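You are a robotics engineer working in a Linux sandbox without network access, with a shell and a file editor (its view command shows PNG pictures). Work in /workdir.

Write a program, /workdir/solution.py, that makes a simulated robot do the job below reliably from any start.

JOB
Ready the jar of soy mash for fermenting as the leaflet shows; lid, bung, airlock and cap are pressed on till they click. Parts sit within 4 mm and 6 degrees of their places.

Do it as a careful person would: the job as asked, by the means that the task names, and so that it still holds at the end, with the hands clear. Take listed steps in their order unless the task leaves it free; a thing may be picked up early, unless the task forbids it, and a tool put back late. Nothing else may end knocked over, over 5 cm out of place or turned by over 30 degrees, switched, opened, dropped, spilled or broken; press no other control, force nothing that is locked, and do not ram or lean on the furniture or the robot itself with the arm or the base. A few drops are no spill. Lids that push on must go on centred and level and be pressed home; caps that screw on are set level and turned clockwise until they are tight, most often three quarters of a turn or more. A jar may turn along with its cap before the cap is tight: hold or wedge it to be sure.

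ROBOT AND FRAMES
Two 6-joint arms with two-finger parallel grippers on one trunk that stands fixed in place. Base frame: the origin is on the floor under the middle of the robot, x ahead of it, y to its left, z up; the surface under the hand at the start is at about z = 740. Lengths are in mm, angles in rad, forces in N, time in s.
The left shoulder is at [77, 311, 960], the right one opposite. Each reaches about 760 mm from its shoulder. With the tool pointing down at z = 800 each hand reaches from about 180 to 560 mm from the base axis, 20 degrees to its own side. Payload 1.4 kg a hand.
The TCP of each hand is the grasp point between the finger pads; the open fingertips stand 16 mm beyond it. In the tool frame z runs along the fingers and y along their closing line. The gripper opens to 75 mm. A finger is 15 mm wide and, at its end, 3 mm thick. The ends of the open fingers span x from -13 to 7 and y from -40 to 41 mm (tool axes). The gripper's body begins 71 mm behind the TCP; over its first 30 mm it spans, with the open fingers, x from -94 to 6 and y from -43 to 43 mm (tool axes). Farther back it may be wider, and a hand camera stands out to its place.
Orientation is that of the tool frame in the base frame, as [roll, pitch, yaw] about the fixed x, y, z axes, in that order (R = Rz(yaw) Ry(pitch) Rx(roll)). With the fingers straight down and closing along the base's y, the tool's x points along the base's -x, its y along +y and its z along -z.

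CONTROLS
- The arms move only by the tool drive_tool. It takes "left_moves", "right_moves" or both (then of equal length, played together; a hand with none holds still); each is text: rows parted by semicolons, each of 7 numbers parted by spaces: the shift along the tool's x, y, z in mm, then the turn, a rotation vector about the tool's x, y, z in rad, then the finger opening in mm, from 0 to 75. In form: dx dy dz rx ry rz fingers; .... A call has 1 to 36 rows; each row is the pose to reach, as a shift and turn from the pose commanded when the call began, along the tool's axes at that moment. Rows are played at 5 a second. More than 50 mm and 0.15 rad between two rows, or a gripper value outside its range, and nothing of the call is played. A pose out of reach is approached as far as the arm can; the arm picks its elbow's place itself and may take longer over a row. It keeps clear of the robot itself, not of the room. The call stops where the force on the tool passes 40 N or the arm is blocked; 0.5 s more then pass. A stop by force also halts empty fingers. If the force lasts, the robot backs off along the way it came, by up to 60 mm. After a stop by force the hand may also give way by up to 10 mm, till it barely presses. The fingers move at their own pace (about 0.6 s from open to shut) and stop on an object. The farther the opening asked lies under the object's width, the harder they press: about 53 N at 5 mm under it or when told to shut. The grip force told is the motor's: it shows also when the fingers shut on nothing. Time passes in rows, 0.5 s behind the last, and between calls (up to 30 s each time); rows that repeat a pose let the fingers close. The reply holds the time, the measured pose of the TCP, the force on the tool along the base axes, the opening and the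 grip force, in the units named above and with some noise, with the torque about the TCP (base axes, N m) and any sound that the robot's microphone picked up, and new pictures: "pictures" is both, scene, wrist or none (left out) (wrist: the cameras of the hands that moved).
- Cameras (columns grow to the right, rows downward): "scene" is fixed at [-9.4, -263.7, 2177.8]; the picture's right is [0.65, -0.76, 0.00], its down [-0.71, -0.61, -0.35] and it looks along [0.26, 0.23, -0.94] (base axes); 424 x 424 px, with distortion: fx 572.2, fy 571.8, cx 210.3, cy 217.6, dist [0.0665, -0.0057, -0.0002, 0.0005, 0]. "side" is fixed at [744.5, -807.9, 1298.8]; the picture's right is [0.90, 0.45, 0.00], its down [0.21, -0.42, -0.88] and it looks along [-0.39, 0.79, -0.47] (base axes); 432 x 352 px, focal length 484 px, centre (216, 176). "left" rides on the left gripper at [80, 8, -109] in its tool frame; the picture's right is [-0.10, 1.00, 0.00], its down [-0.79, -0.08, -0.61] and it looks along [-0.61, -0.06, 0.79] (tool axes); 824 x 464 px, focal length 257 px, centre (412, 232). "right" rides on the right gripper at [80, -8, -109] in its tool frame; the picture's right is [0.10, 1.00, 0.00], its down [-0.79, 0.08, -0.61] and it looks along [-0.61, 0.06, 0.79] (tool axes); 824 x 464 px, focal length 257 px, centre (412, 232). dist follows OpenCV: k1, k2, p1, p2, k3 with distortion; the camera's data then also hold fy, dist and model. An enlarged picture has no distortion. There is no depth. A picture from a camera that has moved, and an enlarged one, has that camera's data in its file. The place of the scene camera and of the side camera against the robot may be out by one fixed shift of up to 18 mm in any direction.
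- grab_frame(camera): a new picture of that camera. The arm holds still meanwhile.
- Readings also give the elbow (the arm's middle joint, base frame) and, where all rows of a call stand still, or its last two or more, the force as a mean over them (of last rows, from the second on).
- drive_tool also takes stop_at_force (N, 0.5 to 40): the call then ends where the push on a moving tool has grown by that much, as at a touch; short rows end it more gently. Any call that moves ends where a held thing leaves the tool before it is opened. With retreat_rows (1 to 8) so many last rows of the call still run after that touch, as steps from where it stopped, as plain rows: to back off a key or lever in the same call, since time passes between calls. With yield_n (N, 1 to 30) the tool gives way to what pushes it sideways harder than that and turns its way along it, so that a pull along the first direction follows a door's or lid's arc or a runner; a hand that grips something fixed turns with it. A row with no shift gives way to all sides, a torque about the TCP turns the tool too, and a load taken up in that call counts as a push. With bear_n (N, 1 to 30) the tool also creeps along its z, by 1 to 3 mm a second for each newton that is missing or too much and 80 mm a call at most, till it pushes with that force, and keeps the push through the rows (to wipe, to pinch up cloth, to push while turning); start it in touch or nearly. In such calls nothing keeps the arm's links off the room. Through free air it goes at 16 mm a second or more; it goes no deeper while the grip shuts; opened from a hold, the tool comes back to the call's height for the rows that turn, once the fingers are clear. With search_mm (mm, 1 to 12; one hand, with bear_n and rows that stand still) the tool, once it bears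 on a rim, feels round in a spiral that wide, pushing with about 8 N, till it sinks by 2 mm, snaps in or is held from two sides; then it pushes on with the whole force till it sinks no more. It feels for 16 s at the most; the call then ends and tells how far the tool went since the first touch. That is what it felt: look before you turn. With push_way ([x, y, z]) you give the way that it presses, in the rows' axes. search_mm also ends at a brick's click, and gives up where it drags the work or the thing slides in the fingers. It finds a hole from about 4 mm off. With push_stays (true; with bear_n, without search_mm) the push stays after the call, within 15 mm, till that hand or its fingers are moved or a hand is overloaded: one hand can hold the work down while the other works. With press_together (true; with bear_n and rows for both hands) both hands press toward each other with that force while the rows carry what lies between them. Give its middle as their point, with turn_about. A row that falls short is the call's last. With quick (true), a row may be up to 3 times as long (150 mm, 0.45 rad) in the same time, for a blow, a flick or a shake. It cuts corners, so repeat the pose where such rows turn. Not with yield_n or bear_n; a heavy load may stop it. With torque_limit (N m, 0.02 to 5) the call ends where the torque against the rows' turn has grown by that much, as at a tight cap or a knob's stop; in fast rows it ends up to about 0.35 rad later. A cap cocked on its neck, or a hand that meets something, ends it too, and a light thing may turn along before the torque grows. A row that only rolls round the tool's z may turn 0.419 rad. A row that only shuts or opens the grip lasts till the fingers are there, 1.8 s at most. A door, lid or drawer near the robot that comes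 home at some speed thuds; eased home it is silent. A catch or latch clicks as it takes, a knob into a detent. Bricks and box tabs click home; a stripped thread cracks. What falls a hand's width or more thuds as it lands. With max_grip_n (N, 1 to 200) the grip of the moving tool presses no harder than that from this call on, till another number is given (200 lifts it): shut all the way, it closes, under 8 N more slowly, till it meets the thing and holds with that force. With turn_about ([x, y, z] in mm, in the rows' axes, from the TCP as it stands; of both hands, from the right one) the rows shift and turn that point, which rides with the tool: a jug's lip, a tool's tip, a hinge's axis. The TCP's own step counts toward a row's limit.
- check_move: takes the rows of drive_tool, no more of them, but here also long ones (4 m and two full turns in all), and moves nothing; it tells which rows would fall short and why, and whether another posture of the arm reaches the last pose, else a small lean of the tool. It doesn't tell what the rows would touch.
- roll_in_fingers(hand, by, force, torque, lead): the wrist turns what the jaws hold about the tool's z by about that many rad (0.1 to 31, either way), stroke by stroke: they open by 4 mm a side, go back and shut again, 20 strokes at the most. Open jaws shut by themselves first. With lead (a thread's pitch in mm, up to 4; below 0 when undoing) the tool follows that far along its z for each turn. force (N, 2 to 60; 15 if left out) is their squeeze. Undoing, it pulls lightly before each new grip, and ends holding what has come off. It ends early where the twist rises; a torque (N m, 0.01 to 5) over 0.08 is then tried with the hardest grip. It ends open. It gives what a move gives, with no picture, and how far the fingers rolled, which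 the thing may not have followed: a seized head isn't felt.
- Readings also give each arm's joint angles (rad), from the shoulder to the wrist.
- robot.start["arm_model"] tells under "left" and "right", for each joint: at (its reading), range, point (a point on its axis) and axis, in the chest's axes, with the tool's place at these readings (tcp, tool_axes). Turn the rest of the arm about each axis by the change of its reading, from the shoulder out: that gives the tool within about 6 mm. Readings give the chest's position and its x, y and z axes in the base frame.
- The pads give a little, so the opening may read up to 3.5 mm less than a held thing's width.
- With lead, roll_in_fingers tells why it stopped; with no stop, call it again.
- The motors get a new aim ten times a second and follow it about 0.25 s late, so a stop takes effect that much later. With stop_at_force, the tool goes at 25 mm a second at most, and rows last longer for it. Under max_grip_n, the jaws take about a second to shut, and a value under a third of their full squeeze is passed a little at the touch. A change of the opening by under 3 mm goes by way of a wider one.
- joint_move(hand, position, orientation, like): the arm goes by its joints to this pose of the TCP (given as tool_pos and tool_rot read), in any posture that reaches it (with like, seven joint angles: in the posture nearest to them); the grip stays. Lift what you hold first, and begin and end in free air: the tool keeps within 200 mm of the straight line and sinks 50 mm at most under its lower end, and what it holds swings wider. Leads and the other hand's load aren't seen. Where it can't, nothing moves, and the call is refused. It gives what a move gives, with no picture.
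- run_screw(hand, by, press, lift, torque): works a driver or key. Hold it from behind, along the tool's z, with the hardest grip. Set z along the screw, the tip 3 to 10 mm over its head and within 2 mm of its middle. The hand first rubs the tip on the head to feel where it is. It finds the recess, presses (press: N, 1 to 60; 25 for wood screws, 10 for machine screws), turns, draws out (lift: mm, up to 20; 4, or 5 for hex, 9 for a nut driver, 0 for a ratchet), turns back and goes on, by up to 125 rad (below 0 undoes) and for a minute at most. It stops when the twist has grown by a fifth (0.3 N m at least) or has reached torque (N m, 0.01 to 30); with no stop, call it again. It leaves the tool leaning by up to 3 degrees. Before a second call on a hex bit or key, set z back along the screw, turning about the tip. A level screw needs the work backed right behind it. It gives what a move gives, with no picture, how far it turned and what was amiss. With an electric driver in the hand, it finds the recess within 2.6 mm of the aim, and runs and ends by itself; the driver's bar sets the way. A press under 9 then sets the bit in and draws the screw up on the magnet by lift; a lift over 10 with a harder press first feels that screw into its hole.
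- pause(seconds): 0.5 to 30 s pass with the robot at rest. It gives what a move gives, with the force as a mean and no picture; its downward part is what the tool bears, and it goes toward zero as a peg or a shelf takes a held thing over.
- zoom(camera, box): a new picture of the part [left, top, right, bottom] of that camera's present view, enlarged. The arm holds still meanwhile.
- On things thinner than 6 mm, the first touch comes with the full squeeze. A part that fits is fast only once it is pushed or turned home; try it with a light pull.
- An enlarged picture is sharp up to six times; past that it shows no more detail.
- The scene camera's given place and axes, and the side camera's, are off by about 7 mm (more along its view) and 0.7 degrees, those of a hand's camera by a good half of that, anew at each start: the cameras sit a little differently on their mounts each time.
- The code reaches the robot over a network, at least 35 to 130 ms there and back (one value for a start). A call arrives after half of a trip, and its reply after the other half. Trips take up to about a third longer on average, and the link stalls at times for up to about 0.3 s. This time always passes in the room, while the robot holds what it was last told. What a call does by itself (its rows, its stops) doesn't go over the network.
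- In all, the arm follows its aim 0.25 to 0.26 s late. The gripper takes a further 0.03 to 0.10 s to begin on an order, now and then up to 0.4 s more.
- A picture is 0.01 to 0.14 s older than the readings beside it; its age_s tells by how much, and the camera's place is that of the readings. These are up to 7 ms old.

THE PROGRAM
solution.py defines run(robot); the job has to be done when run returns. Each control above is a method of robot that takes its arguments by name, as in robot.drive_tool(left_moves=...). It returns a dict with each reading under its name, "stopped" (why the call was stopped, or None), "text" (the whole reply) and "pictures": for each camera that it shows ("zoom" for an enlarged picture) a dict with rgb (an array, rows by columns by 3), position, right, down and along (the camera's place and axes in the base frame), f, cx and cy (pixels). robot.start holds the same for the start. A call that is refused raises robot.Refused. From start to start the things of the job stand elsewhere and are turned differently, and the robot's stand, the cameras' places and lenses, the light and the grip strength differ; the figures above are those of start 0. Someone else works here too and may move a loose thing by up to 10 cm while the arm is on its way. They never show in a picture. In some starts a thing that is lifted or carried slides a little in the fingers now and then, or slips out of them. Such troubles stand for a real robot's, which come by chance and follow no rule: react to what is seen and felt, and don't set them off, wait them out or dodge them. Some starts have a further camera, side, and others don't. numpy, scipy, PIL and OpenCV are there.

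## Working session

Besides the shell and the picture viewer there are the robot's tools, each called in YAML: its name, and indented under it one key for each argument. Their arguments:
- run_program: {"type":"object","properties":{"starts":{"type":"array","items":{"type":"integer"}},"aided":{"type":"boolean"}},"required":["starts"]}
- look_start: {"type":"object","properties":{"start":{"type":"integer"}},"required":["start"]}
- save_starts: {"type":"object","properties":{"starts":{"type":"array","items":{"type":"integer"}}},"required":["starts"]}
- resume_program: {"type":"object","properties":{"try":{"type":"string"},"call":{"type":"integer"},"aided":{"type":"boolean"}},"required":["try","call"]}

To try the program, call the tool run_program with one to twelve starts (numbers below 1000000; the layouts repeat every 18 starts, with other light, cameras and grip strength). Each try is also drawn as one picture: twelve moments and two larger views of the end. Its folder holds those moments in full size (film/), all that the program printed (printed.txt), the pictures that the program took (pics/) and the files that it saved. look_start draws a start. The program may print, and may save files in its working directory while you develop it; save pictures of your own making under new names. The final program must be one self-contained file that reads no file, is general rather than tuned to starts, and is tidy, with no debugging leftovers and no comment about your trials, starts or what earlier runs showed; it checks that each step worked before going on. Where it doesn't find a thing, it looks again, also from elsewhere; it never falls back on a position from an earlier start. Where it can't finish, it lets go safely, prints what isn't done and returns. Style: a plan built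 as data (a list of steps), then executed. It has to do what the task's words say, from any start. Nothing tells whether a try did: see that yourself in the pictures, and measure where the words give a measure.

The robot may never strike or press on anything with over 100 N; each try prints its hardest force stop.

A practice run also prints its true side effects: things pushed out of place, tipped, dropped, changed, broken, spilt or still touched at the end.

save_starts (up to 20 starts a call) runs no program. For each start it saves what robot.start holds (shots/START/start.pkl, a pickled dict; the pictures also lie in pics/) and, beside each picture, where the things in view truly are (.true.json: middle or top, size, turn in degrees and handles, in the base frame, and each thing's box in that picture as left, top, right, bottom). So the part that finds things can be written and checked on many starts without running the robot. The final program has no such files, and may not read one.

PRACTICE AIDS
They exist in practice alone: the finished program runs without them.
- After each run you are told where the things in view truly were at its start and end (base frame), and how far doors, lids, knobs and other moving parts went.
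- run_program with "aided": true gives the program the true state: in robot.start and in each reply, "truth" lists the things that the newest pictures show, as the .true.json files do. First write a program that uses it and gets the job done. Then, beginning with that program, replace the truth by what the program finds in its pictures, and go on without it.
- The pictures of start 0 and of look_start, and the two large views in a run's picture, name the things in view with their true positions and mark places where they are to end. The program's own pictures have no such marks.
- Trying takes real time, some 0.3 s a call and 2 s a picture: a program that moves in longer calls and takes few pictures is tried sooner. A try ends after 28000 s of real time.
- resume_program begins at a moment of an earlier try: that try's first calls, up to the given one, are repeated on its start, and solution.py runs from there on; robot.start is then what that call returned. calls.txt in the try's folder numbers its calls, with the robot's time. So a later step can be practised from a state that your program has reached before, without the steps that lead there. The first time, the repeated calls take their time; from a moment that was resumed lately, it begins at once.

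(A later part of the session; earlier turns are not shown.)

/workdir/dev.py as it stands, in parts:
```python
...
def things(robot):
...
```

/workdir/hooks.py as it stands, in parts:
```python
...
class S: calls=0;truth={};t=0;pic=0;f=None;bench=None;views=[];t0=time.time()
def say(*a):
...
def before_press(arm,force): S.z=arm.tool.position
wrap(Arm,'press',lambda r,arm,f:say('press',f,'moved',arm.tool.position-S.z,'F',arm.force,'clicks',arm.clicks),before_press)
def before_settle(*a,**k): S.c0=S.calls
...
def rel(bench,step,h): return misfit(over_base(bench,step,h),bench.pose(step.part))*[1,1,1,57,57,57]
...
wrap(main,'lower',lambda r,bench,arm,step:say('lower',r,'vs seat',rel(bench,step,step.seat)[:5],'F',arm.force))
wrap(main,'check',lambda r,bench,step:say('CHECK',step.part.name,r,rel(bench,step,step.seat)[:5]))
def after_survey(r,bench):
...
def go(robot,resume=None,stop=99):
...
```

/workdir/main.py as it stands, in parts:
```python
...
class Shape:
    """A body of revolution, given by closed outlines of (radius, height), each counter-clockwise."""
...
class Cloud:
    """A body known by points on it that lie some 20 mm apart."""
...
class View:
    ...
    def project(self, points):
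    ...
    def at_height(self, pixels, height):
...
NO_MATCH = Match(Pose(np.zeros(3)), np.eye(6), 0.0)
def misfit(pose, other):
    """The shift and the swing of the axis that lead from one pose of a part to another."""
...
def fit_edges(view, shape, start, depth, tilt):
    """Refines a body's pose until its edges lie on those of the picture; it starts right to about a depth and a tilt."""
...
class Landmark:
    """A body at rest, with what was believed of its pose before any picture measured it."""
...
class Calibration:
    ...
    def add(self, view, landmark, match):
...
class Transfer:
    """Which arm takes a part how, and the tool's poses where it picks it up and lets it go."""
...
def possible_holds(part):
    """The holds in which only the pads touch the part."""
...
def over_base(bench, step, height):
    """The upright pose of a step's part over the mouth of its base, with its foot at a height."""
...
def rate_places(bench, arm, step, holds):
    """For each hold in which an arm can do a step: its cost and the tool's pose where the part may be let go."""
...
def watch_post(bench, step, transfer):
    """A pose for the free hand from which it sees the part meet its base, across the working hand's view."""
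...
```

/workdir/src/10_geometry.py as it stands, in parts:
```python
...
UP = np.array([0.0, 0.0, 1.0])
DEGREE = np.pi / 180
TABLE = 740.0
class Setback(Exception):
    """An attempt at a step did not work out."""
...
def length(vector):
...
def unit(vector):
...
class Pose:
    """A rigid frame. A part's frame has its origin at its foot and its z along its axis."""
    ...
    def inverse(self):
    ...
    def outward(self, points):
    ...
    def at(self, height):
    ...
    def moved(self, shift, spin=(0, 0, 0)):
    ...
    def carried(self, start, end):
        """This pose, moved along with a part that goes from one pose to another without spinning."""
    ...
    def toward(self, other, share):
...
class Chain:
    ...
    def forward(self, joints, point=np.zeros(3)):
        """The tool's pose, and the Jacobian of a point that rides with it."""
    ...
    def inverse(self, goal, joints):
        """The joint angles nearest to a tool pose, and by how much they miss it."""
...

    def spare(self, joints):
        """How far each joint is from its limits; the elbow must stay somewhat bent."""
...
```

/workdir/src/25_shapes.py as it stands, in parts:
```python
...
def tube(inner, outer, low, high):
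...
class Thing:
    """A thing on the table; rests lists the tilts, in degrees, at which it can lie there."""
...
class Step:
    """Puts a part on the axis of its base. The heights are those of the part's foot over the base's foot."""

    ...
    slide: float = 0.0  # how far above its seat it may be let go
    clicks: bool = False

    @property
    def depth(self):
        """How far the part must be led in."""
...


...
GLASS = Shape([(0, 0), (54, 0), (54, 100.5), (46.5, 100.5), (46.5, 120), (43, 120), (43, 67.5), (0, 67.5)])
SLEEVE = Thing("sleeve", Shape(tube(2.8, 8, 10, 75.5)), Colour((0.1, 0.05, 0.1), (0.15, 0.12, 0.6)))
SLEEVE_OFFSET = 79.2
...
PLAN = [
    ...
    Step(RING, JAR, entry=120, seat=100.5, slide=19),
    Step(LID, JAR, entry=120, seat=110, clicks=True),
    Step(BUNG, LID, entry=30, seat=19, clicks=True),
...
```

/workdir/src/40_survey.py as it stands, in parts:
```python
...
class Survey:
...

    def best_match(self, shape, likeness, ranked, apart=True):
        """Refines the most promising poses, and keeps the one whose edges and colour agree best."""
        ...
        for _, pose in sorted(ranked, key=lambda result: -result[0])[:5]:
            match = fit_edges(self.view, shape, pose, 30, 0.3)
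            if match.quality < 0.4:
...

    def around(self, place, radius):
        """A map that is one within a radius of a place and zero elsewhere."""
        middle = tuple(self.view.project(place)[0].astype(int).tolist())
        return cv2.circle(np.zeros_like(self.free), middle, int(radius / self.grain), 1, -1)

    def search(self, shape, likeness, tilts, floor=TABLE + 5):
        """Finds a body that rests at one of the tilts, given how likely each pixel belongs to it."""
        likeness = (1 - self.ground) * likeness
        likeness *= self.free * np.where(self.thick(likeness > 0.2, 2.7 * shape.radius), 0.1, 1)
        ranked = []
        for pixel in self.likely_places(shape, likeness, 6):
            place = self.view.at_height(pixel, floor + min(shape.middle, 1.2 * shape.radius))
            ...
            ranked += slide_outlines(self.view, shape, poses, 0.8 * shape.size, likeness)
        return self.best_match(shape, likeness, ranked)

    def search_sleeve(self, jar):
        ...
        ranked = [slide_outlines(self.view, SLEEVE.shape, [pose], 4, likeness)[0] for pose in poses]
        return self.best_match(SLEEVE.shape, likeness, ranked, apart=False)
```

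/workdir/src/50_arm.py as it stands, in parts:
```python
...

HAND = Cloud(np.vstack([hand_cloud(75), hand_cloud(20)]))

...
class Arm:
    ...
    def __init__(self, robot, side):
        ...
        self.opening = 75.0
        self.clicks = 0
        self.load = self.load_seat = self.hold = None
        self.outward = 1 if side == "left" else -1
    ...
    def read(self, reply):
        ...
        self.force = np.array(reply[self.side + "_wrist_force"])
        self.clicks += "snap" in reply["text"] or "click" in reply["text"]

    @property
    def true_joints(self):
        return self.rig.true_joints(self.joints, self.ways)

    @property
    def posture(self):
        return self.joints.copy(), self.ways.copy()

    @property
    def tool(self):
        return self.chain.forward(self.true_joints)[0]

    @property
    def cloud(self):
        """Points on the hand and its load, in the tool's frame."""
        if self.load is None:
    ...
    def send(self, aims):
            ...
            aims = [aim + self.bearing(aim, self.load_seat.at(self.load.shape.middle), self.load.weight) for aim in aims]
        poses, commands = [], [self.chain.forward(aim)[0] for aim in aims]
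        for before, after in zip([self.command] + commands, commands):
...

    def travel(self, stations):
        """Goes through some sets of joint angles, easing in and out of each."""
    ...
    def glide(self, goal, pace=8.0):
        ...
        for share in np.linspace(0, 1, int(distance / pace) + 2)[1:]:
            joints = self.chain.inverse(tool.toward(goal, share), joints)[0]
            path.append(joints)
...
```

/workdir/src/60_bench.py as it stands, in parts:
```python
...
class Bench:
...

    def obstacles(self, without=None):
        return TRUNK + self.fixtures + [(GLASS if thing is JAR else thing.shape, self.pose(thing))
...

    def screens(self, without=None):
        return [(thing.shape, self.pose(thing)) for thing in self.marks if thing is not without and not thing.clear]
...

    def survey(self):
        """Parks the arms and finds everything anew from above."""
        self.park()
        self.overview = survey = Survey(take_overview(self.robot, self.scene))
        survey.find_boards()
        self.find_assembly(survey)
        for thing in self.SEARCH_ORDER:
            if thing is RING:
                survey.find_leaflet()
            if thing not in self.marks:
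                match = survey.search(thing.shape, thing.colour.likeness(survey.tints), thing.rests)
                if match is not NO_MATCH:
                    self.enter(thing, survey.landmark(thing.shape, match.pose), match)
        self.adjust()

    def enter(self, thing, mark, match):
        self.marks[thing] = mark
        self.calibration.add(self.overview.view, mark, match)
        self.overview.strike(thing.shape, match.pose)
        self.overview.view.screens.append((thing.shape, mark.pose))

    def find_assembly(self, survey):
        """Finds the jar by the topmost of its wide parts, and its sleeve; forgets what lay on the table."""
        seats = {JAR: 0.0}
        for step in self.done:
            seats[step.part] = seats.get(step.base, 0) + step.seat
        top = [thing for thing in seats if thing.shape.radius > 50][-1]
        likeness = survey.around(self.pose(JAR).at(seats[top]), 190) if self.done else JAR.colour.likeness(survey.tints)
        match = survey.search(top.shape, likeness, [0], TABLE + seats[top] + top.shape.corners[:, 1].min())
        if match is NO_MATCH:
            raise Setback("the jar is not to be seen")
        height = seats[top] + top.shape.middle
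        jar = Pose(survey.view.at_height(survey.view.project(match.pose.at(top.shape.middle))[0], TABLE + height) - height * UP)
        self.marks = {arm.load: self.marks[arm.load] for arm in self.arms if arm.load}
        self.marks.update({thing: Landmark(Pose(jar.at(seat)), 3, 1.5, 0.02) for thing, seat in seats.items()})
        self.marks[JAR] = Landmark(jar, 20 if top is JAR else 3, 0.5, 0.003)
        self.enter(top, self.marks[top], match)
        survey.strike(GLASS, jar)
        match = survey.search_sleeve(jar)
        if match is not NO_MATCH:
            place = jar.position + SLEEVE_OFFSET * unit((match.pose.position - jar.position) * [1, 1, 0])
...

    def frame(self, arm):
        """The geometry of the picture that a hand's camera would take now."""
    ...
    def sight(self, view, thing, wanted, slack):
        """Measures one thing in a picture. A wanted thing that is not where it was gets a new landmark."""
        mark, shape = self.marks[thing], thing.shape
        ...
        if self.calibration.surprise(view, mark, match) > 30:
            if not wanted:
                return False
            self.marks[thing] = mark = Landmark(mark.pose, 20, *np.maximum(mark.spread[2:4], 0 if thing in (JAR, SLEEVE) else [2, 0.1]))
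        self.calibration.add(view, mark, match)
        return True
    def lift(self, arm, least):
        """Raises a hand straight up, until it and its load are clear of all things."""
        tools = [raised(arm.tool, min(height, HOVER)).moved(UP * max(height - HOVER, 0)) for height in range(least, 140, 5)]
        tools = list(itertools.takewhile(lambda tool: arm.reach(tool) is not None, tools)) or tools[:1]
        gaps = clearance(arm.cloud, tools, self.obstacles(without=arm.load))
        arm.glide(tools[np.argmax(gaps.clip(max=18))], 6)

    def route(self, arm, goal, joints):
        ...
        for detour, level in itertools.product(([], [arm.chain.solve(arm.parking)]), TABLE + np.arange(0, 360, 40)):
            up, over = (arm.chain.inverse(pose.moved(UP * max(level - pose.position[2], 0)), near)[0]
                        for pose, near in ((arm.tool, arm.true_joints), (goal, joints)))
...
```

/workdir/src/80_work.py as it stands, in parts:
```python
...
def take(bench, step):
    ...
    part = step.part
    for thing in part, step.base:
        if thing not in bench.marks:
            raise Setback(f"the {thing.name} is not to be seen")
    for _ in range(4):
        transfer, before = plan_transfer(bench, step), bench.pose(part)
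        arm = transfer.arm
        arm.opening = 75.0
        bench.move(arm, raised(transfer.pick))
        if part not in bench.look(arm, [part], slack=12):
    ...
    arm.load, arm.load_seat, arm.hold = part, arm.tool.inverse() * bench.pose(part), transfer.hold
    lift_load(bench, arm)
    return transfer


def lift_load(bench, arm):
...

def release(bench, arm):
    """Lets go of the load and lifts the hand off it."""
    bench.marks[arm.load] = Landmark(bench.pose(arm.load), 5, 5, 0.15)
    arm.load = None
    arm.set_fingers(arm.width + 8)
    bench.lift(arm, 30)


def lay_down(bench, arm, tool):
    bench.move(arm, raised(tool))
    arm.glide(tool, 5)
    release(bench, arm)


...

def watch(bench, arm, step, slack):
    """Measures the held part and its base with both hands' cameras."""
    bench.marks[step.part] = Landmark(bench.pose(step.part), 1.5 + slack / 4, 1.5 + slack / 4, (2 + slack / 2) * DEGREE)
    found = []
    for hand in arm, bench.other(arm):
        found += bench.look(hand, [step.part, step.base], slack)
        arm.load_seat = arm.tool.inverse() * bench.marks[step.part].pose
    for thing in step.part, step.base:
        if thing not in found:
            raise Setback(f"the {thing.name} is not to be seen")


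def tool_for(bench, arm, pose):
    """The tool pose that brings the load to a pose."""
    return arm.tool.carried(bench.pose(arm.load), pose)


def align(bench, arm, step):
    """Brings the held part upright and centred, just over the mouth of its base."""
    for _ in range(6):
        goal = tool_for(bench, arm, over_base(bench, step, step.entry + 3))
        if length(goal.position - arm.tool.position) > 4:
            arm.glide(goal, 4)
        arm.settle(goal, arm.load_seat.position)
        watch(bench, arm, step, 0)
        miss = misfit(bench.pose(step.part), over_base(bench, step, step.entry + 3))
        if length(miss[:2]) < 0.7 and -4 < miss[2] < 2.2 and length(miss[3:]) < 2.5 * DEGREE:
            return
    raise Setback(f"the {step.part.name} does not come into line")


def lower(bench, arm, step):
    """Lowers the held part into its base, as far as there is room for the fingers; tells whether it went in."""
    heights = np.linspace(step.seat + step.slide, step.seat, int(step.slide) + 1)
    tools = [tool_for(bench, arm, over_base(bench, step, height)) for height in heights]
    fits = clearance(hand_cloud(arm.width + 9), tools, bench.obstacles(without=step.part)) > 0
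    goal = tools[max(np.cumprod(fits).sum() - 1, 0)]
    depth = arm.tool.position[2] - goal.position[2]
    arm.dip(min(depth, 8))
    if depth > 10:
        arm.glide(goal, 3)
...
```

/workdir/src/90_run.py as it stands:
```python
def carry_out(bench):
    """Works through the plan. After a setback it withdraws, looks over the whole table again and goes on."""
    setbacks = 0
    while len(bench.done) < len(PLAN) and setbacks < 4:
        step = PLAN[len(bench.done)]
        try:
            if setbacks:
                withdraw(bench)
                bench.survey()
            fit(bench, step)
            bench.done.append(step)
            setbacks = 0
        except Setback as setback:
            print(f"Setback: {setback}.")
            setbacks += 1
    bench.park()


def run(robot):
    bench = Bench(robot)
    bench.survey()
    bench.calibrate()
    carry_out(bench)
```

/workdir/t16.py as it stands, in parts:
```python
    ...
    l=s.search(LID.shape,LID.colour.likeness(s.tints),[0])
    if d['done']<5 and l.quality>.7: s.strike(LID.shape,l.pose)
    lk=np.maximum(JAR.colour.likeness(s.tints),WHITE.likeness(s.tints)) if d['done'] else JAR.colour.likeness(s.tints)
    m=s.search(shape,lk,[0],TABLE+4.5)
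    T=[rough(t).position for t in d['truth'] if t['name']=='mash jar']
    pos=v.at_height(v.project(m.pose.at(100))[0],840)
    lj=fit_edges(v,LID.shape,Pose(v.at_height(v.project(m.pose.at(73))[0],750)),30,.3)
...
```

View /tmp/a.png

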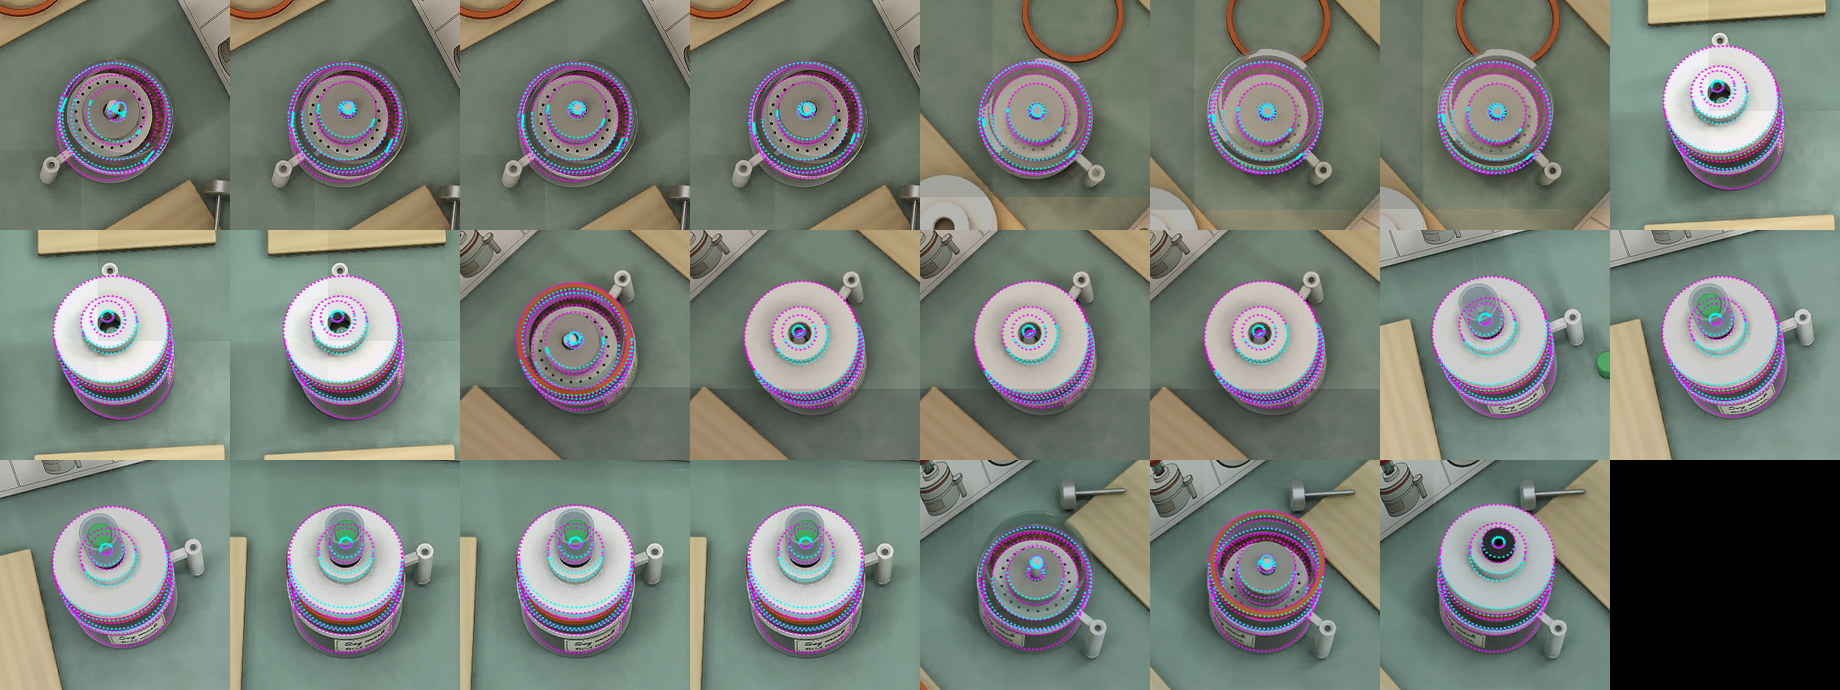

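```bash
cd /workdir && cp -r src old/src_0100 && python3 - <<'E'
import re
def sub(path, old, new, count=1):
    s=open(path).read()
    assert old in s, (path, old)
    open(path,'w').write(s.replace(old,new,count))

# ---- shapes / plan
p='src/25_shapes.py'
sub(p,'''    clicks: bool = False

    @property
    def depth(self):''','''    span: float = None  # for a part that clicks home: the opening of the fingers that press on it

    @property
    def clicks(self):
        return self.span is not None

    @property
    def depth(self):''')
s=open(p).read()
s=s[:s.index('    Step(LID, JAR')]+'''    Step(LID, JAR, entry=120, seat=110, slide=2, span=30),
    Step(BUNG, LID, entry=30, seat=20, slide=4, span=16),
    Step(AIRLOCK, BUNG, entry=22, seat=2, slide=8, span=28),
    Step(FLOAT, AIRLOCK, entry=66, seat=30, slide=30),
    Step(CAP, AIRLOCK, entry=66, seat=56, slide=5, span=0),
    Step(THERMOMETER, SLEEVE, entry=75.5, seat=21.5, slide=36),
]
'''
open(p,'w').write(s)
sub(p,'''SLEEVE = Thing("sleeve"''','''TOWER = Shape(tube(0, 30, -70, 22))  # the room left round the capped airlock, which a light knock unlatches
SLEEVE = Thing("sleeve"''')

# ---- survey
p='src/40_survey.py'
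sub(p,'''def best_match(self, shape, likeness, ranked, apart=True):''','''def best_match(self, shape, likeness, ranked, lean, apart=True):''')
sub(p,'''fit_edges(self.view, shape, pose, 30, 0.3)''','''fit_edges(self.view, shape, pose, 10 + 70 * lean, lean)''')
sub(p,'''def search(self, shape, likeness, tilts, floor=TABLE + 5):
        """Finds a body that rests at one of the tilts, given how likely each pixel belongs to it."""''','''def search(self, shape, likeness, tilts, lean=0.3):
        """Finds a body that rests within a lean of one of the tilts, given how likely each pixel belongs to it."""''')
sub(p,'''        ranked = []
        for pixel in self.likely''','''        ranked, floor = [], TABLE + 5
        for pixel in self.likely''')
sub(p,'''return self.best_match(shape, likeness, ranked)''','''return self.best_match(shape, likeness, ranked, lean)''')
sub(p,'''likeness, ranked, apart=False)''','''likeness, ranked, 0.02, apart=False)''')
sub(p,'''    def around(self, place, radius):
        """A map that is one within a radius of a place and zero elsewhere."""
        middle = tuple(self.view.project(place)[0].astype(int).tolist())
        return cv2.circle(np.zeros_like(self.free), middle, int(radius / self.grain), 1, -1)

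''','')

# ---- arm
p='src/50_arm.py'
sub(p,'''HAND = Cloud(np.vstack([hand_cloud(75), hand_cloud(20)]))''','''HAND_SWEEP = np.vstack([hand_cloud(opening) for opening in (0, 38, 75)])
HAND = Cloud(HAND_SWEEP)''')
sub(p,'''        self.clicks = 0
''','''        self.clicked, self.latches = False, 0
''')
sub(p,'''        self.clicks += "snap" in reply["text"] or "click" in reply["text"]
''','''        snaps = reply["text"].count("snap") + reply["text"].count("click")
        self.clicked |= snaps > 0
        self.latches += snaps - reply["text"].count("pop")
''')
sub(p,'''        poses, commands = [], [self.chain.forward(aim)[0] for aim in aims]''','''        poses, commands = [], [self.chain.forward(self.chain.within(aim, 0.01))[0] for aim in aims]''')
sub(p,'''    def travel(self, stations):''','''    def nearest(self, goal, joints):
        """The true joint angles, within the limits, that come nearest to a tool pose."""
        zeros = self.rig.values[:6]
        return self.chain.within(self.chain.inverse(goal, joints)[0] - zeros, 0.04) + zeros

    def travel(self, stations):''')
sub(p,'''            joints = self.chain.inverse(tool.toward(goal, share), joints)[0]''','''            joints = self.nearest(tool.toward(goal, share), joints)''')
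p='src/10_geometry.py'
sub(p,'''    def spare(self, joints):''','''    def within(self, joints, margin):
        return np.clip(joints, self.limits[0] + margin, self.limits[1] - margin)

    def spare(self, joints):''')

# ---- bench
p='src/60_bench.py'
s=open(p).read()
a=s.index('    def obstacles(');b=s.index('    def screens(')
s=s[:a]+'''    @property
    def assembly(self):
        """The jar and the parts that are in their places, with the heights of their feet over the table."""
        seats = {JAR: 0.0}
        for step in self.done:
            seats[step.part] = seats.get(step.base, 0) + step.seat
        return seats

    def obstacles(self, without=None):
        bulk = {JAR: GLASS, CAP: TOWER if CAP in self.assembly else CAP.shape}
        return TRUNK + self.fixtures + [(bulk.get(thing, thing.shape), self.pose(thing))
                                        for thing in self.marks if thing is not without]

'''+s[b:]
a=s.index('    def survey(');b=s.index('    def frame(')
s=s[:a]+'''    def survey(self):
        """Parks the arms and finds everything anew from above. The lid goes first, as it looks much like the jar."""
        self.park()
        self.overview = Survey(take_overview(self.robot, self.scene))
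        self.overview.find_boards()
        self.marks = {arm.load: self.marks[arm.load] for arm in self.arms if arm.load}
        self.find_loose(LID, 0.8)
        self.find_assembly()
        for thing in self.SEARCH_ORDER:
            if thing is RING:
                self.overview.find_leaflet()
            self.find_loose(thing, 0)
        self.adjust()

    def enter(self, thing, shape, mark, match):
        self.marks[thing] = mark
        self.calibration.add(self.overview.view, mark, match)
        self.overview.strike(shape, match.pose)
        self.overview.view.screens.append((shape, mark.pose))

    def find_loose(self, thing, least_quality):
        if thing not in self.marks and thing not in self.assembly:
            match = self.overview.search(thing.shape, thing.colour.likeness(self.overview.tints), thing.rests)
            if match.quality > least_quality:
                self.enter(thing, thing.shape, self.overview.landmark(thing.shape, match.pose), match)

    def find_assembly(self):
        """Finds the jar with all that is on it, and its sleeve."""
        survey, seats = self.overview, self.assembly
        shape = Shape(*[outline + [0, seat] for thing, seat in seats.items() if not thing.clear for outline in thing.shape.outlines])
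        likeness = np.max([thing.colour.likeness(survey.tints) for thing in seats if thing.shape.radius > 25], 0)
        match = survey.search(shape, likeness, [0], 0.02)
        if match is NO_MATCH:
            raise Setback("the jar is not to be seen")
        jar = Pose(survey.view.at_height(survey.view.project(match.pose.at(shape.middle))[0], TABLE + shape.middle) - shape.middle * UP)
        self.marks.update({thing: Landmark(Pose(jar.at(seat)), 8, 1, 0.01) for thing, seat in seats.items()})
        self.enter(JAR, shape, Landmark(jar, 20, 0.5, 0.003), match)
        survey.strike(GLASS, jar)
        match = survey.search_sleeve(jar)
        if match is not NO_MATCH:
            place = jar.position + SLEEVE_OFFSET * unit((match.pose.position - jar.position) * [1, 1, 0])
            self.enter(SLEEVE, SLEEVE.shape, Landmark(Pose(place), 20, 0.5, 0.003), match)

'''+s[b:]
open(p,'w').write(s)
sub(p,'''"""Measures one thing in a picture. A wanted thing that is not where it was gets a new landmark."""''','''"""Measures one thing in a picture. Given slack, a wanted thing that is not where it was gets a new landmark."""''')
sub(p,'''            if not wanted:
                return False
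            self.marks[thing] = mark = Landmark(mark.pose, 20, *np.maximum(mark.spread[2:4], 0 if thing in (JAR, SLEEVE) else [2, 0.1]))
''','''            if not slack:
                return False
            if thing in self.assembly or thing is SLEEVE:
                self.marks[thing] = mark = Landmark(Pose(mark.pose.position), 20, *mark.spread[2:4])
            else:
                self.marks[thing] = mark = Landmark(mark.pose, 20, *np.maximum(mark.spread[2:4], [2, 0.1]))
''')
sub(p,'''        """Raises a hand straight up, until it and its load are clear of all things."""''','''        """Raises a hand straight up, until it and its load are clear of all things; an empty hand then opens."""''')
sub(p,'''        gaps = clearance(arm.cloud, tools, self.obstacles(without=arm.load))
        arm.glide(tools[np.argmax(gaps.clip(max=18))], 6)
''','''        gaps = clearance(arm.cloud if arm.load else HAND_SWEEP, tools, self.obstacles(without=arm.load))
        arm.glide(tools[np.argmax(gaps.clip(max=15))], 6)
        if not arm.load and arm.opening < 75:
            arm.set_fingers(75)
''')
sub(p,'''            up, over = (arm.chain.inverse(pose.moved(UP * max(level - pose.position[2], 0)), near)[0]''','''            up, over = (arm.nearest(pose.moved(UP * max(level - pose.position[2], 0)), near)''')

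# ---- work
p='src/80_work.py'
s=open(p).read()
s=s.replace('''        arm.opening = 75.0
        bench.move(arm, raised(transfer.pick))''','''        bench.move(arm, raised(transfer.pick))''')
s=s.replace('''    lift_load(bench, arm)
    return transfer
''','''    lift_load(bench, arm)
    bench.forget_clicks()
    return transfer
''')
a=s.index('def release(');b=s.index('def lay_down(')
s=s[:a]+'''def release(bench, arm):
    """Lets go of the load, opening as far as there is room, and lifts the hand off it."""
    part, obstacles = arm.load, bench.obstacles(without=arm.load)
    bench.marks[part] = Landmark(bench.pose(part), 5, 5, 0.15)
    arm.load = None
    roomy = [gape for gape in (14, 20) if clearance(hand_cloud(arm.width + gape), [arm.tool], obstacles)[0] > 3]
    arm.set_fingers(arm.width + max(roomy, default=8))
    if arm.width < arm.opening - 4:
        raise Setback(f"the fingers do not open from the {part.name}")
    bench.lift(arm, 25)


'''+s[b:]
a=s.index('def watch(');
s=s[:a]+'''def watch(bench, arm, step, slack):
    """Measures the held part and its base with both hands' cameras; if need be, again and more widely."""
    for slack in slack, slack + 12:
        bench.marks[step.part] = Landmark(bench.pose(step.part), 1.5 + slack / 4, 1.5 + slack / 4, (2 + slack / 2) * DEGREE)
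        found = []
        for hand in arm, bench.other(arm):
            found += bench.look(hand, [step.part, step.base], slack)
            arm.load_seat = arm.tool.inverse() * bench.marks[step.part].pose
        missing = [thing for thing in (step.part, step.base) if thing not in found]
        if not missing:
            return
    raise Setback(f"the {missing[0].name} is not to be seen")


def tool_for(bench, arm, pose):
    """The tool pose that brings the load to a pose."""
    return arm.tool.carried(bench.pose(arm.load), pose)


def align(bench, arm, step):
    """Brings the held part upright and centred, just over the mouth of its base."""
    for tolerance in 0.6, 0.7, 0.8, 1.0, 1.2, 1.5, 2.0:
        goal = tool_for(bench, arm, over_base(bench, step, step.entry + 3))
        if length(goal.position - arm.tool.position) > 4:
            arm.glide(goal, 4)
        arm.settle(goal, arm.load_seat.position)
        watch(bench, arm, step, 0)
        miss = misfit(bench.pose(step.part), over_base(bench, step, step.entry + 3))
        if length(miss[:2]) < tolerance and -4 < miss[2] < 2.2 and length(miss[3:]) < 2.5 * DEGREE:
            return
    raise Setback(f"the {step.part.name} does not come into line")


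def lower(bench, arm, step):
    """Lowers the held part into its base and tells whether it went in.

    A part that clicks stops short of its catch; any other goes as deep as there is room for the fingers.
    """
    def depth():
        return over_base(bench, step, step.entry).position[2] - bench.pose(step.part).position[2]

    depths = step.depth + np.arange(1 if step.clicks else step.slide + 1)
    tools = [tool_for(bench, arm, over_base(bench, step, step.entry - depth)) for depth in depths]
    gaps = clearance(hand_cloud(arm.width + 9), [tool.moved(-5 * UP) for tool in tools], bench.obstacles(without=step.part))
    last = max(np.cumprod(gaps > 0).sum() - 1, 0)
    for _ in range(3):
        if depths[last] - depth() > 10 and depth() > 2:
            arm.glide(tools[last], 3)
        elif depths[last] - depth() > 1.5:
            arm.dip(min(depths[last] - depth(), 8))
    return depth() > min(depths[last] / 2, depths[last] - 2.5)


def approach(bench, step, transfer):
    """Takes the working hand over the base of a step, and the other to where it can watch."""
    bench.move(transfer.arm, transfer.place.moved(UP * (step.depth + 25)))
    bench.move(bench.other(transfer.arm), watch_post(bench, step, transfer))


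def insert(bench, step, transfer):
    """Carries the held part to its base, puts it in and lets go."""
    arm = transfer.arm
    approach(bench, step, transfer)
    watch(bench, arm, step, 12)
    arm.glide(tool_for(bench, arm, over_base(bench, step, step.entry + 14)))
    for _ in range(4):
        align(bench, arm, step)
        if lower(bench, arm, step) or not arm.comes_loose():
            return release(bench, arm)
        arm.glide(tool_for(bench, arm, over_base(bench, step, step.entry + 10)), 4)
        watch(bench, arm, step, 5)
    raise Setback(f"the {step.part.name} does not go in")


def check(bench, step, proud=0.0):
    """Measures whether a part sits in its place, or at most so far proud of it; a no is measured twice."""
    for arms, slack in (bench.arms, 5), (bench.arms[::-1], 15):
        bench.marks[step.part] = Landmark(over_base(bench, step, step.seat + proud / 3), 2.5, 3 + proud / 3, 0.06)
        found = [thing for arm in arms for thing in bench.look(arm, [step.part, step.base], slack)]
        miss = misfit(over_base(bench, step, step.seat), bench.pose(step.part))
        lean = (8 if proud else 5) * DEGREE
        if step.part in found and length(miss[:2]) < 4 and -3 < miss[2] < 3 + proud and length(miss[3:]) < lean:
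            return True
    if step.part not in found:
        del bench.marks[step.part]
        raise Setback(f"the {step.part.name} is not to be seen in its place")
    return False


def press_home(bench, arm, step):
    """Presses on a part with the fingertips, harder each time, until it clicks.

    The part is not gripped meanwhile, so that its snap cannot wrench the one under it loose.
    """
    top = bench.pose(step.part).at(step.part.shape.height)
    over = arm.tool.moved(top + 3 * UP - arm.tool.outward(FINGERTIP))
    arm.set_fingers(step.span)
    arm.glide(over.moved(10 * UP))
    arm.glide(over, 4)
    arm.settle(over, FINGERTIP, 0.6)
    arm.dip(arm.tool.outward(FINGERTIP)[2] - over_base(bench, step, step.seat).at(step.part.shape.height)[2])
    for force in 4, 7, 11, 16, 20, 24:
        if not bench.clicked:
            with contextlib.suppress(Setback):
                arm.press(force)
    bench.lift(arm, 20)


def secure(bench, arm, step):
    """Presses a part home if it needs that, and tells whether the step is then done."""
    if step.clicks and not bench.clicked:
        if not check(bench, step, step.entry - step.seat - 4.5):
            return False
        press_home(bench, arm, step)
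    return check(bench, step) and (bench.clicked or not step.clicks)


def inspect(bench, step):
    """Takes both hands to where they see the place of a part, and gives the one that could press on it."""
    bench.marks[step.part] = Landmark(over_base(bench, step, step.seat))
    places = [Transfer(cost, arm, hold, tool, tool) for arm in bench.arms
              for hold, (cost, tool) in rate_places(bench, arm, step, possible_holds(step.part)).items()]
    if not places:
        raise Setback(f"the {step.base.name} is out of reach")
    transfer = min(places, key=lambda place: place.cost)
    approach(bench, step, transfer)
    return transfer.arm


def fit(bench, step):
    """Does one step of the plan. A part that is nowhere on the table may be in its place already."""
    if step.base not in bench.marks:
        raise Setback(f"the {step.base.name} is not to be seen")
    if step.part not in bench.marks and secure(bench, inspect(bench, step), step):
        return
    for _ in range(5):
        transfer = resume(bench, step) or take(bench, step)
        if not transfer.final:
            lay_down(bench, transfer.arm, transfer.place)
            continue
        insert(bench, step, transfer)
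        if secure(bench, transfer.arm, step):
            return
    raise Setback(f"the {step.part.name} does not stay in its place")


def withdraw(bench):
    """Frees the hands after a setback. A part that is still well held stays in its hand."""
    for arm in bench.arms:
        if arm.load and not arm.grips(arm.hold.site):
            del bench.marks[arm.load]
            arm.load = None
        if arm.load:
            lift_load(bench, arm)
            continue
        if arm.opening == 0:
            arm.set_fingers(arm.width + 8)
        bench.lift(arm, 10)
'''
s=s.replace('''    for thing in part, step.base:
        if thing not in bench.marks:
            raise Setback(f"the {thing.name} is not to be seen")
    for _ in range(4):
        transfer, before''','''    for _ in range(4):
        transfer, before''')
open(p,'w').write(s)

p='src/60_bench.py'
sub(p,'''    def obstacles(self''','''    @property
    def clicked(self):
        return any(arm.clicked for arm in self.arms)

    def forget_clicks(self):
        for arm in self.arms:
            arm.clicked = False

    def complete(self, step):
        """Notes a step as done; its part is known to stand upright from now on."""
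        self.done.append(step)
        self.marks[step.part].spread[3:] = 0.01
        self.forget_clicks()

    def obstacles(self''')
open('src/90_run.py','w').write('''def carry_out(bench):
    """Works through the plan. After a setback it withdraws, looks over the whole table again and goes on."""
    setbacks = 0
    while len(bench.done) < len(PLAN) and setbacks < 5:
        step = PLAN[len(bench.done)]
        try:
            if setbacks:
                withdraw(bench)
                bench.survey()
            fit(bench, step)
            bench.complete(step)
            setbacks = 0
        except Setback as setback:
            print(f"Setback: {setback}.")
            setbacks += 1
    bench.park()


def run(robot):
    bench = Bench(robot)
    bench.survey()
    bench.calibrate()
    carry_out(bench)
''')
# hooks
sub('hooks.py',"'clicks',arm.clicks)","'clicked',arm.clicked)")
sub('hooks.py',"lambda r,bench,step:say('CHECK',step.part.name,r,rel(bench,step,step.seat)[:5]))","lambda r,bench,step,*a:say('CHECK',step.part.name,a,r,rel(bench,step,step.seat)[:5]))\nwrap(Arm,'dip',lambda r,arm,d:say('dip %.1f'%d,'moved',arm.tool.position-S.z,'F',arm.force),lambda arm,d:before_press(arm,0))")
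E
python3 build.py && python3 -c "import hooks" && sed -i 's/m=s.search(shape,lk,\[0\],TABLE+4.5)/m=s.search(shape,lk,[0],.02)/; s/l.quality>.7/l.quality>.8/; s/^    lk=.*/    lk=np.max([t.colour.likeness(s.tints) for t in seats if t.shape.radius>25],0)/; s/at(100))\[0\],840/at(shape.middle))[0],740+shape.middle/' t16.py && python3 t16.py
```

```text
023_start110/S001.pkl 0 lid q0.90 lid-on-jar q0.77 jar q0.78 [-2.16  8.26] z751
023_start111/S001.pkl 0 lid q0.93 lid-on-jar q0.59 jar q0.67 [-10.29   5.15] z742
023_start116/S001.pkl 0 lid q0.93 lid-on-jar q0.69 jar q0.73 [-7.28 -1.79] z760
023_start116/S049.pkl 2 lid q0.92 lid-on-jar q0.53 jar q0.63 [ 1.22 12.79] z731
023_start116/S072.pkl 3 lid q0.92 lid-on-jar q0.55 jar q0.56 [5.26 9.06] z740
023_start116/S073.pkl 3 lid q0.92 lid-on-jar q0.51 jar q0.61 [ 3.27 12.04] z733
023_start116/S074.pkl 3 lid q0.91 lid-on-jar q0.51 jar q0.61 [ 3.34 12.04] z734
023_start119/S001.pkl 0 lid q0.87 lid-on-jar q0.64 jar q0.77 [-14.9   -0.26] z750
025_start126/S001.pkl 0 lid q0.98 lid-on-jar q0.68 jar q0.61 [-21.21   7.11] z757
025_start126/S040.pkl 3 lid q0.97 lid-on-jar q0.67 jar q0.69 [-8.55 -1.73] z742
025_start126/S042.pkl 3 lid q0.97 lid-on-jar q0.56 jar q0.67 [-2.58 -5.89] z735
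025_start126/S044.pkl 3 lid q0.97 lid-on-jar q0.59 jar q0.67 [-2.49 -6.6 ] z736
025_start127/S001.pkl 0 lid q0.93 lid-on-jar q0.66 jar q0.78 [-6.46 -8.37] z749
025_start127/S110.pkl 7 lid q0.42 lid-on-jar q0.36 jar q0.74 [-14.36   5.46] z745
025_start127/S111.pkl 7 lid q0.00 lid-on-jar q0.36 jar q0.74 [-14.44   5.46] z745
025_start127/S112.pkl 7 lid q0.00 lid-on-jar q0.37 jar q0.73 [-13.96   5.51] z745
025_start128/S001.pkl 0 lid q0.92 lid-on-jar q0.63 jar q0.70 [7.71 1.95] z766
025_start128/S063.pkl 4 lid q0.44 lid-on-jar q0.47 jar q0.60 [0.43 3.64] z744
025_start128/S103.pkl 7 lid q0.65 lid-on-jar q0.41 jar q0.65 [0.72 1.88] z737
025_start128/S105.pkl 7 lid q0.65 lid-on-jar q0.41 jar q0.65 [0.99 1.71] z737
025_start128/S106.pkl 7 lid q0.65 lid-on-jar q0.40 jar q0.65 [0.98 1.71] z737
025_start129/S001.pkl 0 lid q0.93 lid-on-jar q0.61 jar q0.79 [-1.44  7.  ] z752
025_start129/S078.pkl 7 lid q0.42 lid-on-jar q0.29 jar q0.78 [1.06 6.2 ] z740
025_start129/S092.pkl 7 lid q0.00 lid-on-jar q0.29 jar q0.76 [1.01 6.06] z740
025_start129/S093.pkl 7 lid q0.00 lid-on-jar q0.28 jar q0.76 [1.03 6.05] z740
025_start132/S001.pkl 0 lid q0.92 lid-on-jar q0.63 jar q0.73 [3.56 2.29] z753
025_start132/S090.pkl 7 lid q0.44 lid-on-jar q0.49 jar q0.53 [ 6.13 18.83] z726
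025_start132/S091.pkl 7 lid q0.45 lid-on-jar q0.37 jar q0.71 [ 3.25 18.72] z739
025_start132/S092.pkl 7 lid q0.45 lid-on-jar q0.38 jar q0.74 [ 2.81 18.62] z741
025_start134/S001.pkl 0 lid q0.91 lid-on-jar q0.63 jar q0.75 [ -5.17 -11.53] z749
025_start134/S045.pkl 2 lid q0.91 lid-on-jar q0.57 jar q0.67 [4.94 8.24] z738
025_start134/S062.pkl 4 lid q0.92 lid-on-jar q0.40 jar q0.69 [6.42 7.71] z744
025_start134/S082.pkl 6 lid q0.46 lid-on-jar q0.28 jar q0.82 [6.32 8.11] z740
```

```bash
cd /workdir && grep vsTruth runs/025_start132/trace.txt | awk 'NR<=10 || NR%6==0' | cut -c1-90 | head -30; python3 - <<'E'
import pickle
for n in (1,90):
    d=pickle.load(open('/workdir/runs/025_start132/S%03d.pkl'%n,'rb'))
    print([ (t['name'],t['centre'],t.get('yaw')) for t in d['truth'] if t['name'] in('mash jar','jar lid')])
E
cat src/90_run.py | head -5; cp dev_solution.py solution.py; cat solution.py
```

```text
[30 69]     jar vsTruth [ 3.9 11.9 -1. ] tilt 0.1/0.0
[30 69]     lid vsTruth [10.6 13.3  0.7] tilt 0.2/0.0
[30 69]     ng plate vsTruth [-7.8 14.8  0.6] tilt 10.4/11.0
[30 69]     ing ring vsTruth [-2.  12.3  0.6] tilt 0.0/0.0
[30 69]     t weight vsTruth [-8.3  8.8  0.3] tilt 0.1/0.0
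[30 69]     d weight vsTruth [-5.1  8.9  0.3] tilt 0.0/0.0
[30 69]     cap vsTruth [18.6  7.4  0.3] tilt 22.3/22.0
[30 69]     float vsTruth [10.3  4.9 -0. ] tilt 0.3/0.0
[30 69]     bung vsTruth [14.3  6.8  0.9] tilt 89.3/90.0
[30 69]     airlock vsTruth [14.9  9.5 -0.2] tilt 0.2/0.0
[32 77]        g plate vsTruth [-7.8 15.3  0.4] tilt 10.4/11.0
[55 123]        jar vsTruth [ 3.4 16.7 -1.5] tilt 0.2/0.0
[79 187]         weight vsTruth [ 4.8 16.8 -0.1] tilt 1.0/1.0
[99 214]         weight vsTruth [ 3.2 17.3 -0.2] tilt 0.3/0.0
[122 274]        g plate vsTruth [ 3.3 17.7  0.2] tilt 1.1/0.0
[145 304]        g plate vsTruth [ 5.5 17.7  0.3] tilt 2.4/0.0
[161 328]        g plate vsTruth [ 3.4 17.   0.3] tilt 0.1/0.0
[182 384]        ng ring vsTruth [ 4.2 16.7  0. ] tilt 0.3/0.0
[210 452]        jar vsTruth [ 3.6 17.6 -1.7] tilt 0.2/0.0
[246 576]        bung vsTruth [23.4  7.3  0.9] tilt 1.0/0.0
[269 623]        lid vsTruth [ 4.1 18.2 -0.2] tilt 0.4/0.0
[291 680]        airlock vsTruth [ 5.  18.6 -0.9] tilt 0.5/1.0
[313 731]        float vsTruth [11.1  9.9  0.4] tilt 0.1/0.0
[337 777]        airlock vsTruth [ 3.9 18.1 -0.1] tilt 0.2/0.0
[('mash jar', [515.0, -14.0, 800.0], -69.0), ('jar lid', [555.0, -194.0, 765.0], 171.0)]
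[('mash jar', [515.0, -14.0, 800.0], -69.0), ('jar lid', [509.0, 1.0, 864.0], -164.0)]
def carry_out(bench):
    """Works through the plan. After a setback it withdraws, looks over the whole table again and goes on."""
    setbacks = 0
    while len(bench.done) < len(PLAN) and setbacks < 5:
        step = PLAN[len(bench.done)]
import sys,os
os.environ['OMP_NUM_THREADS']='1'
sys.path.insert(0,'/workdir')
import hooks
def run(robot): hooks.go(robot)
```

```bash
cd /workdir && (python3 -m pyflakes main.py 2>&1 | head; python3 -m pylint --version 2>&1 | head -1); python3 t11.py 020_start108 2>&1 | tail -14
```

```text
python3.13: No module named pyflakes
python3.13: No module named pylint
020_start108 survey 23s []
ng plate l F c0.6 h39/0 ph  36 az  21 p 36  | az -36 p 36  W [392. -92. 925.] az  50 p 40  1.6 0.8 0.9
t weight l F c1.5 h15/0 ph  30 az  19 p 30  | az -36 p 30  W [350. -25. 919.] az  20 p 40  2.0 1.0 1.2
d weight l F c1.3 h15/0 ph  36 az  -3 p 36  | az -36 p 36  W [ 488. -134.  919.] az  90 p 40  2.0 3.8 3.8
ing ring l F c1.8 h12/51 ph  36 az -14 p 32  | az -24 p 36  W [374. -72. 925.] az  40 p 40  3.1 0.9 1.1
lid      r F c0.9 h25/0 ph  36 az  27 p 36  | az  36 p 36  W [413. 149. 924.] az -60 p 40  1.6 3.6 0.6
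bung     r F c1.4 h22/0 ph  36 az  32 p 36  | az  36 p 36  W [413. 149. 944.] az -60 p 40  4.7 0.9 0.5
airlock  r F c0.8 h50/0 ph  36 az   8 p 36  | az  36 p 36  W [413. 149. 956.] az -60 p 40  3.8 1.2 1.0
float    r F c1.2 h25/0 ph  36 az  -3 p 35  | az  36 p 36  W [ 413.  149. 1002.] az -60 p 40  4.1 1.9 0.6
cap      r F c1.9 h12/0 ph  36 az  20 p 36  | az  36 p 36  W [ 462.  170. 1002.] az -80 p 40  4.7 1.6 0.7
rmometer r s c16.0 h28/0 ph -90 az -36 p  4  | az  -0 p  0  W [280. 450. 990.] az   0 p  0  13.8 0.6 0.1
rmometer r F c8.9 h60/0 ph  78 az -66 p 13  | az  96 p 78  W [454. 118. 879.] az -40 p 40  1.3 2.0 0.7
```

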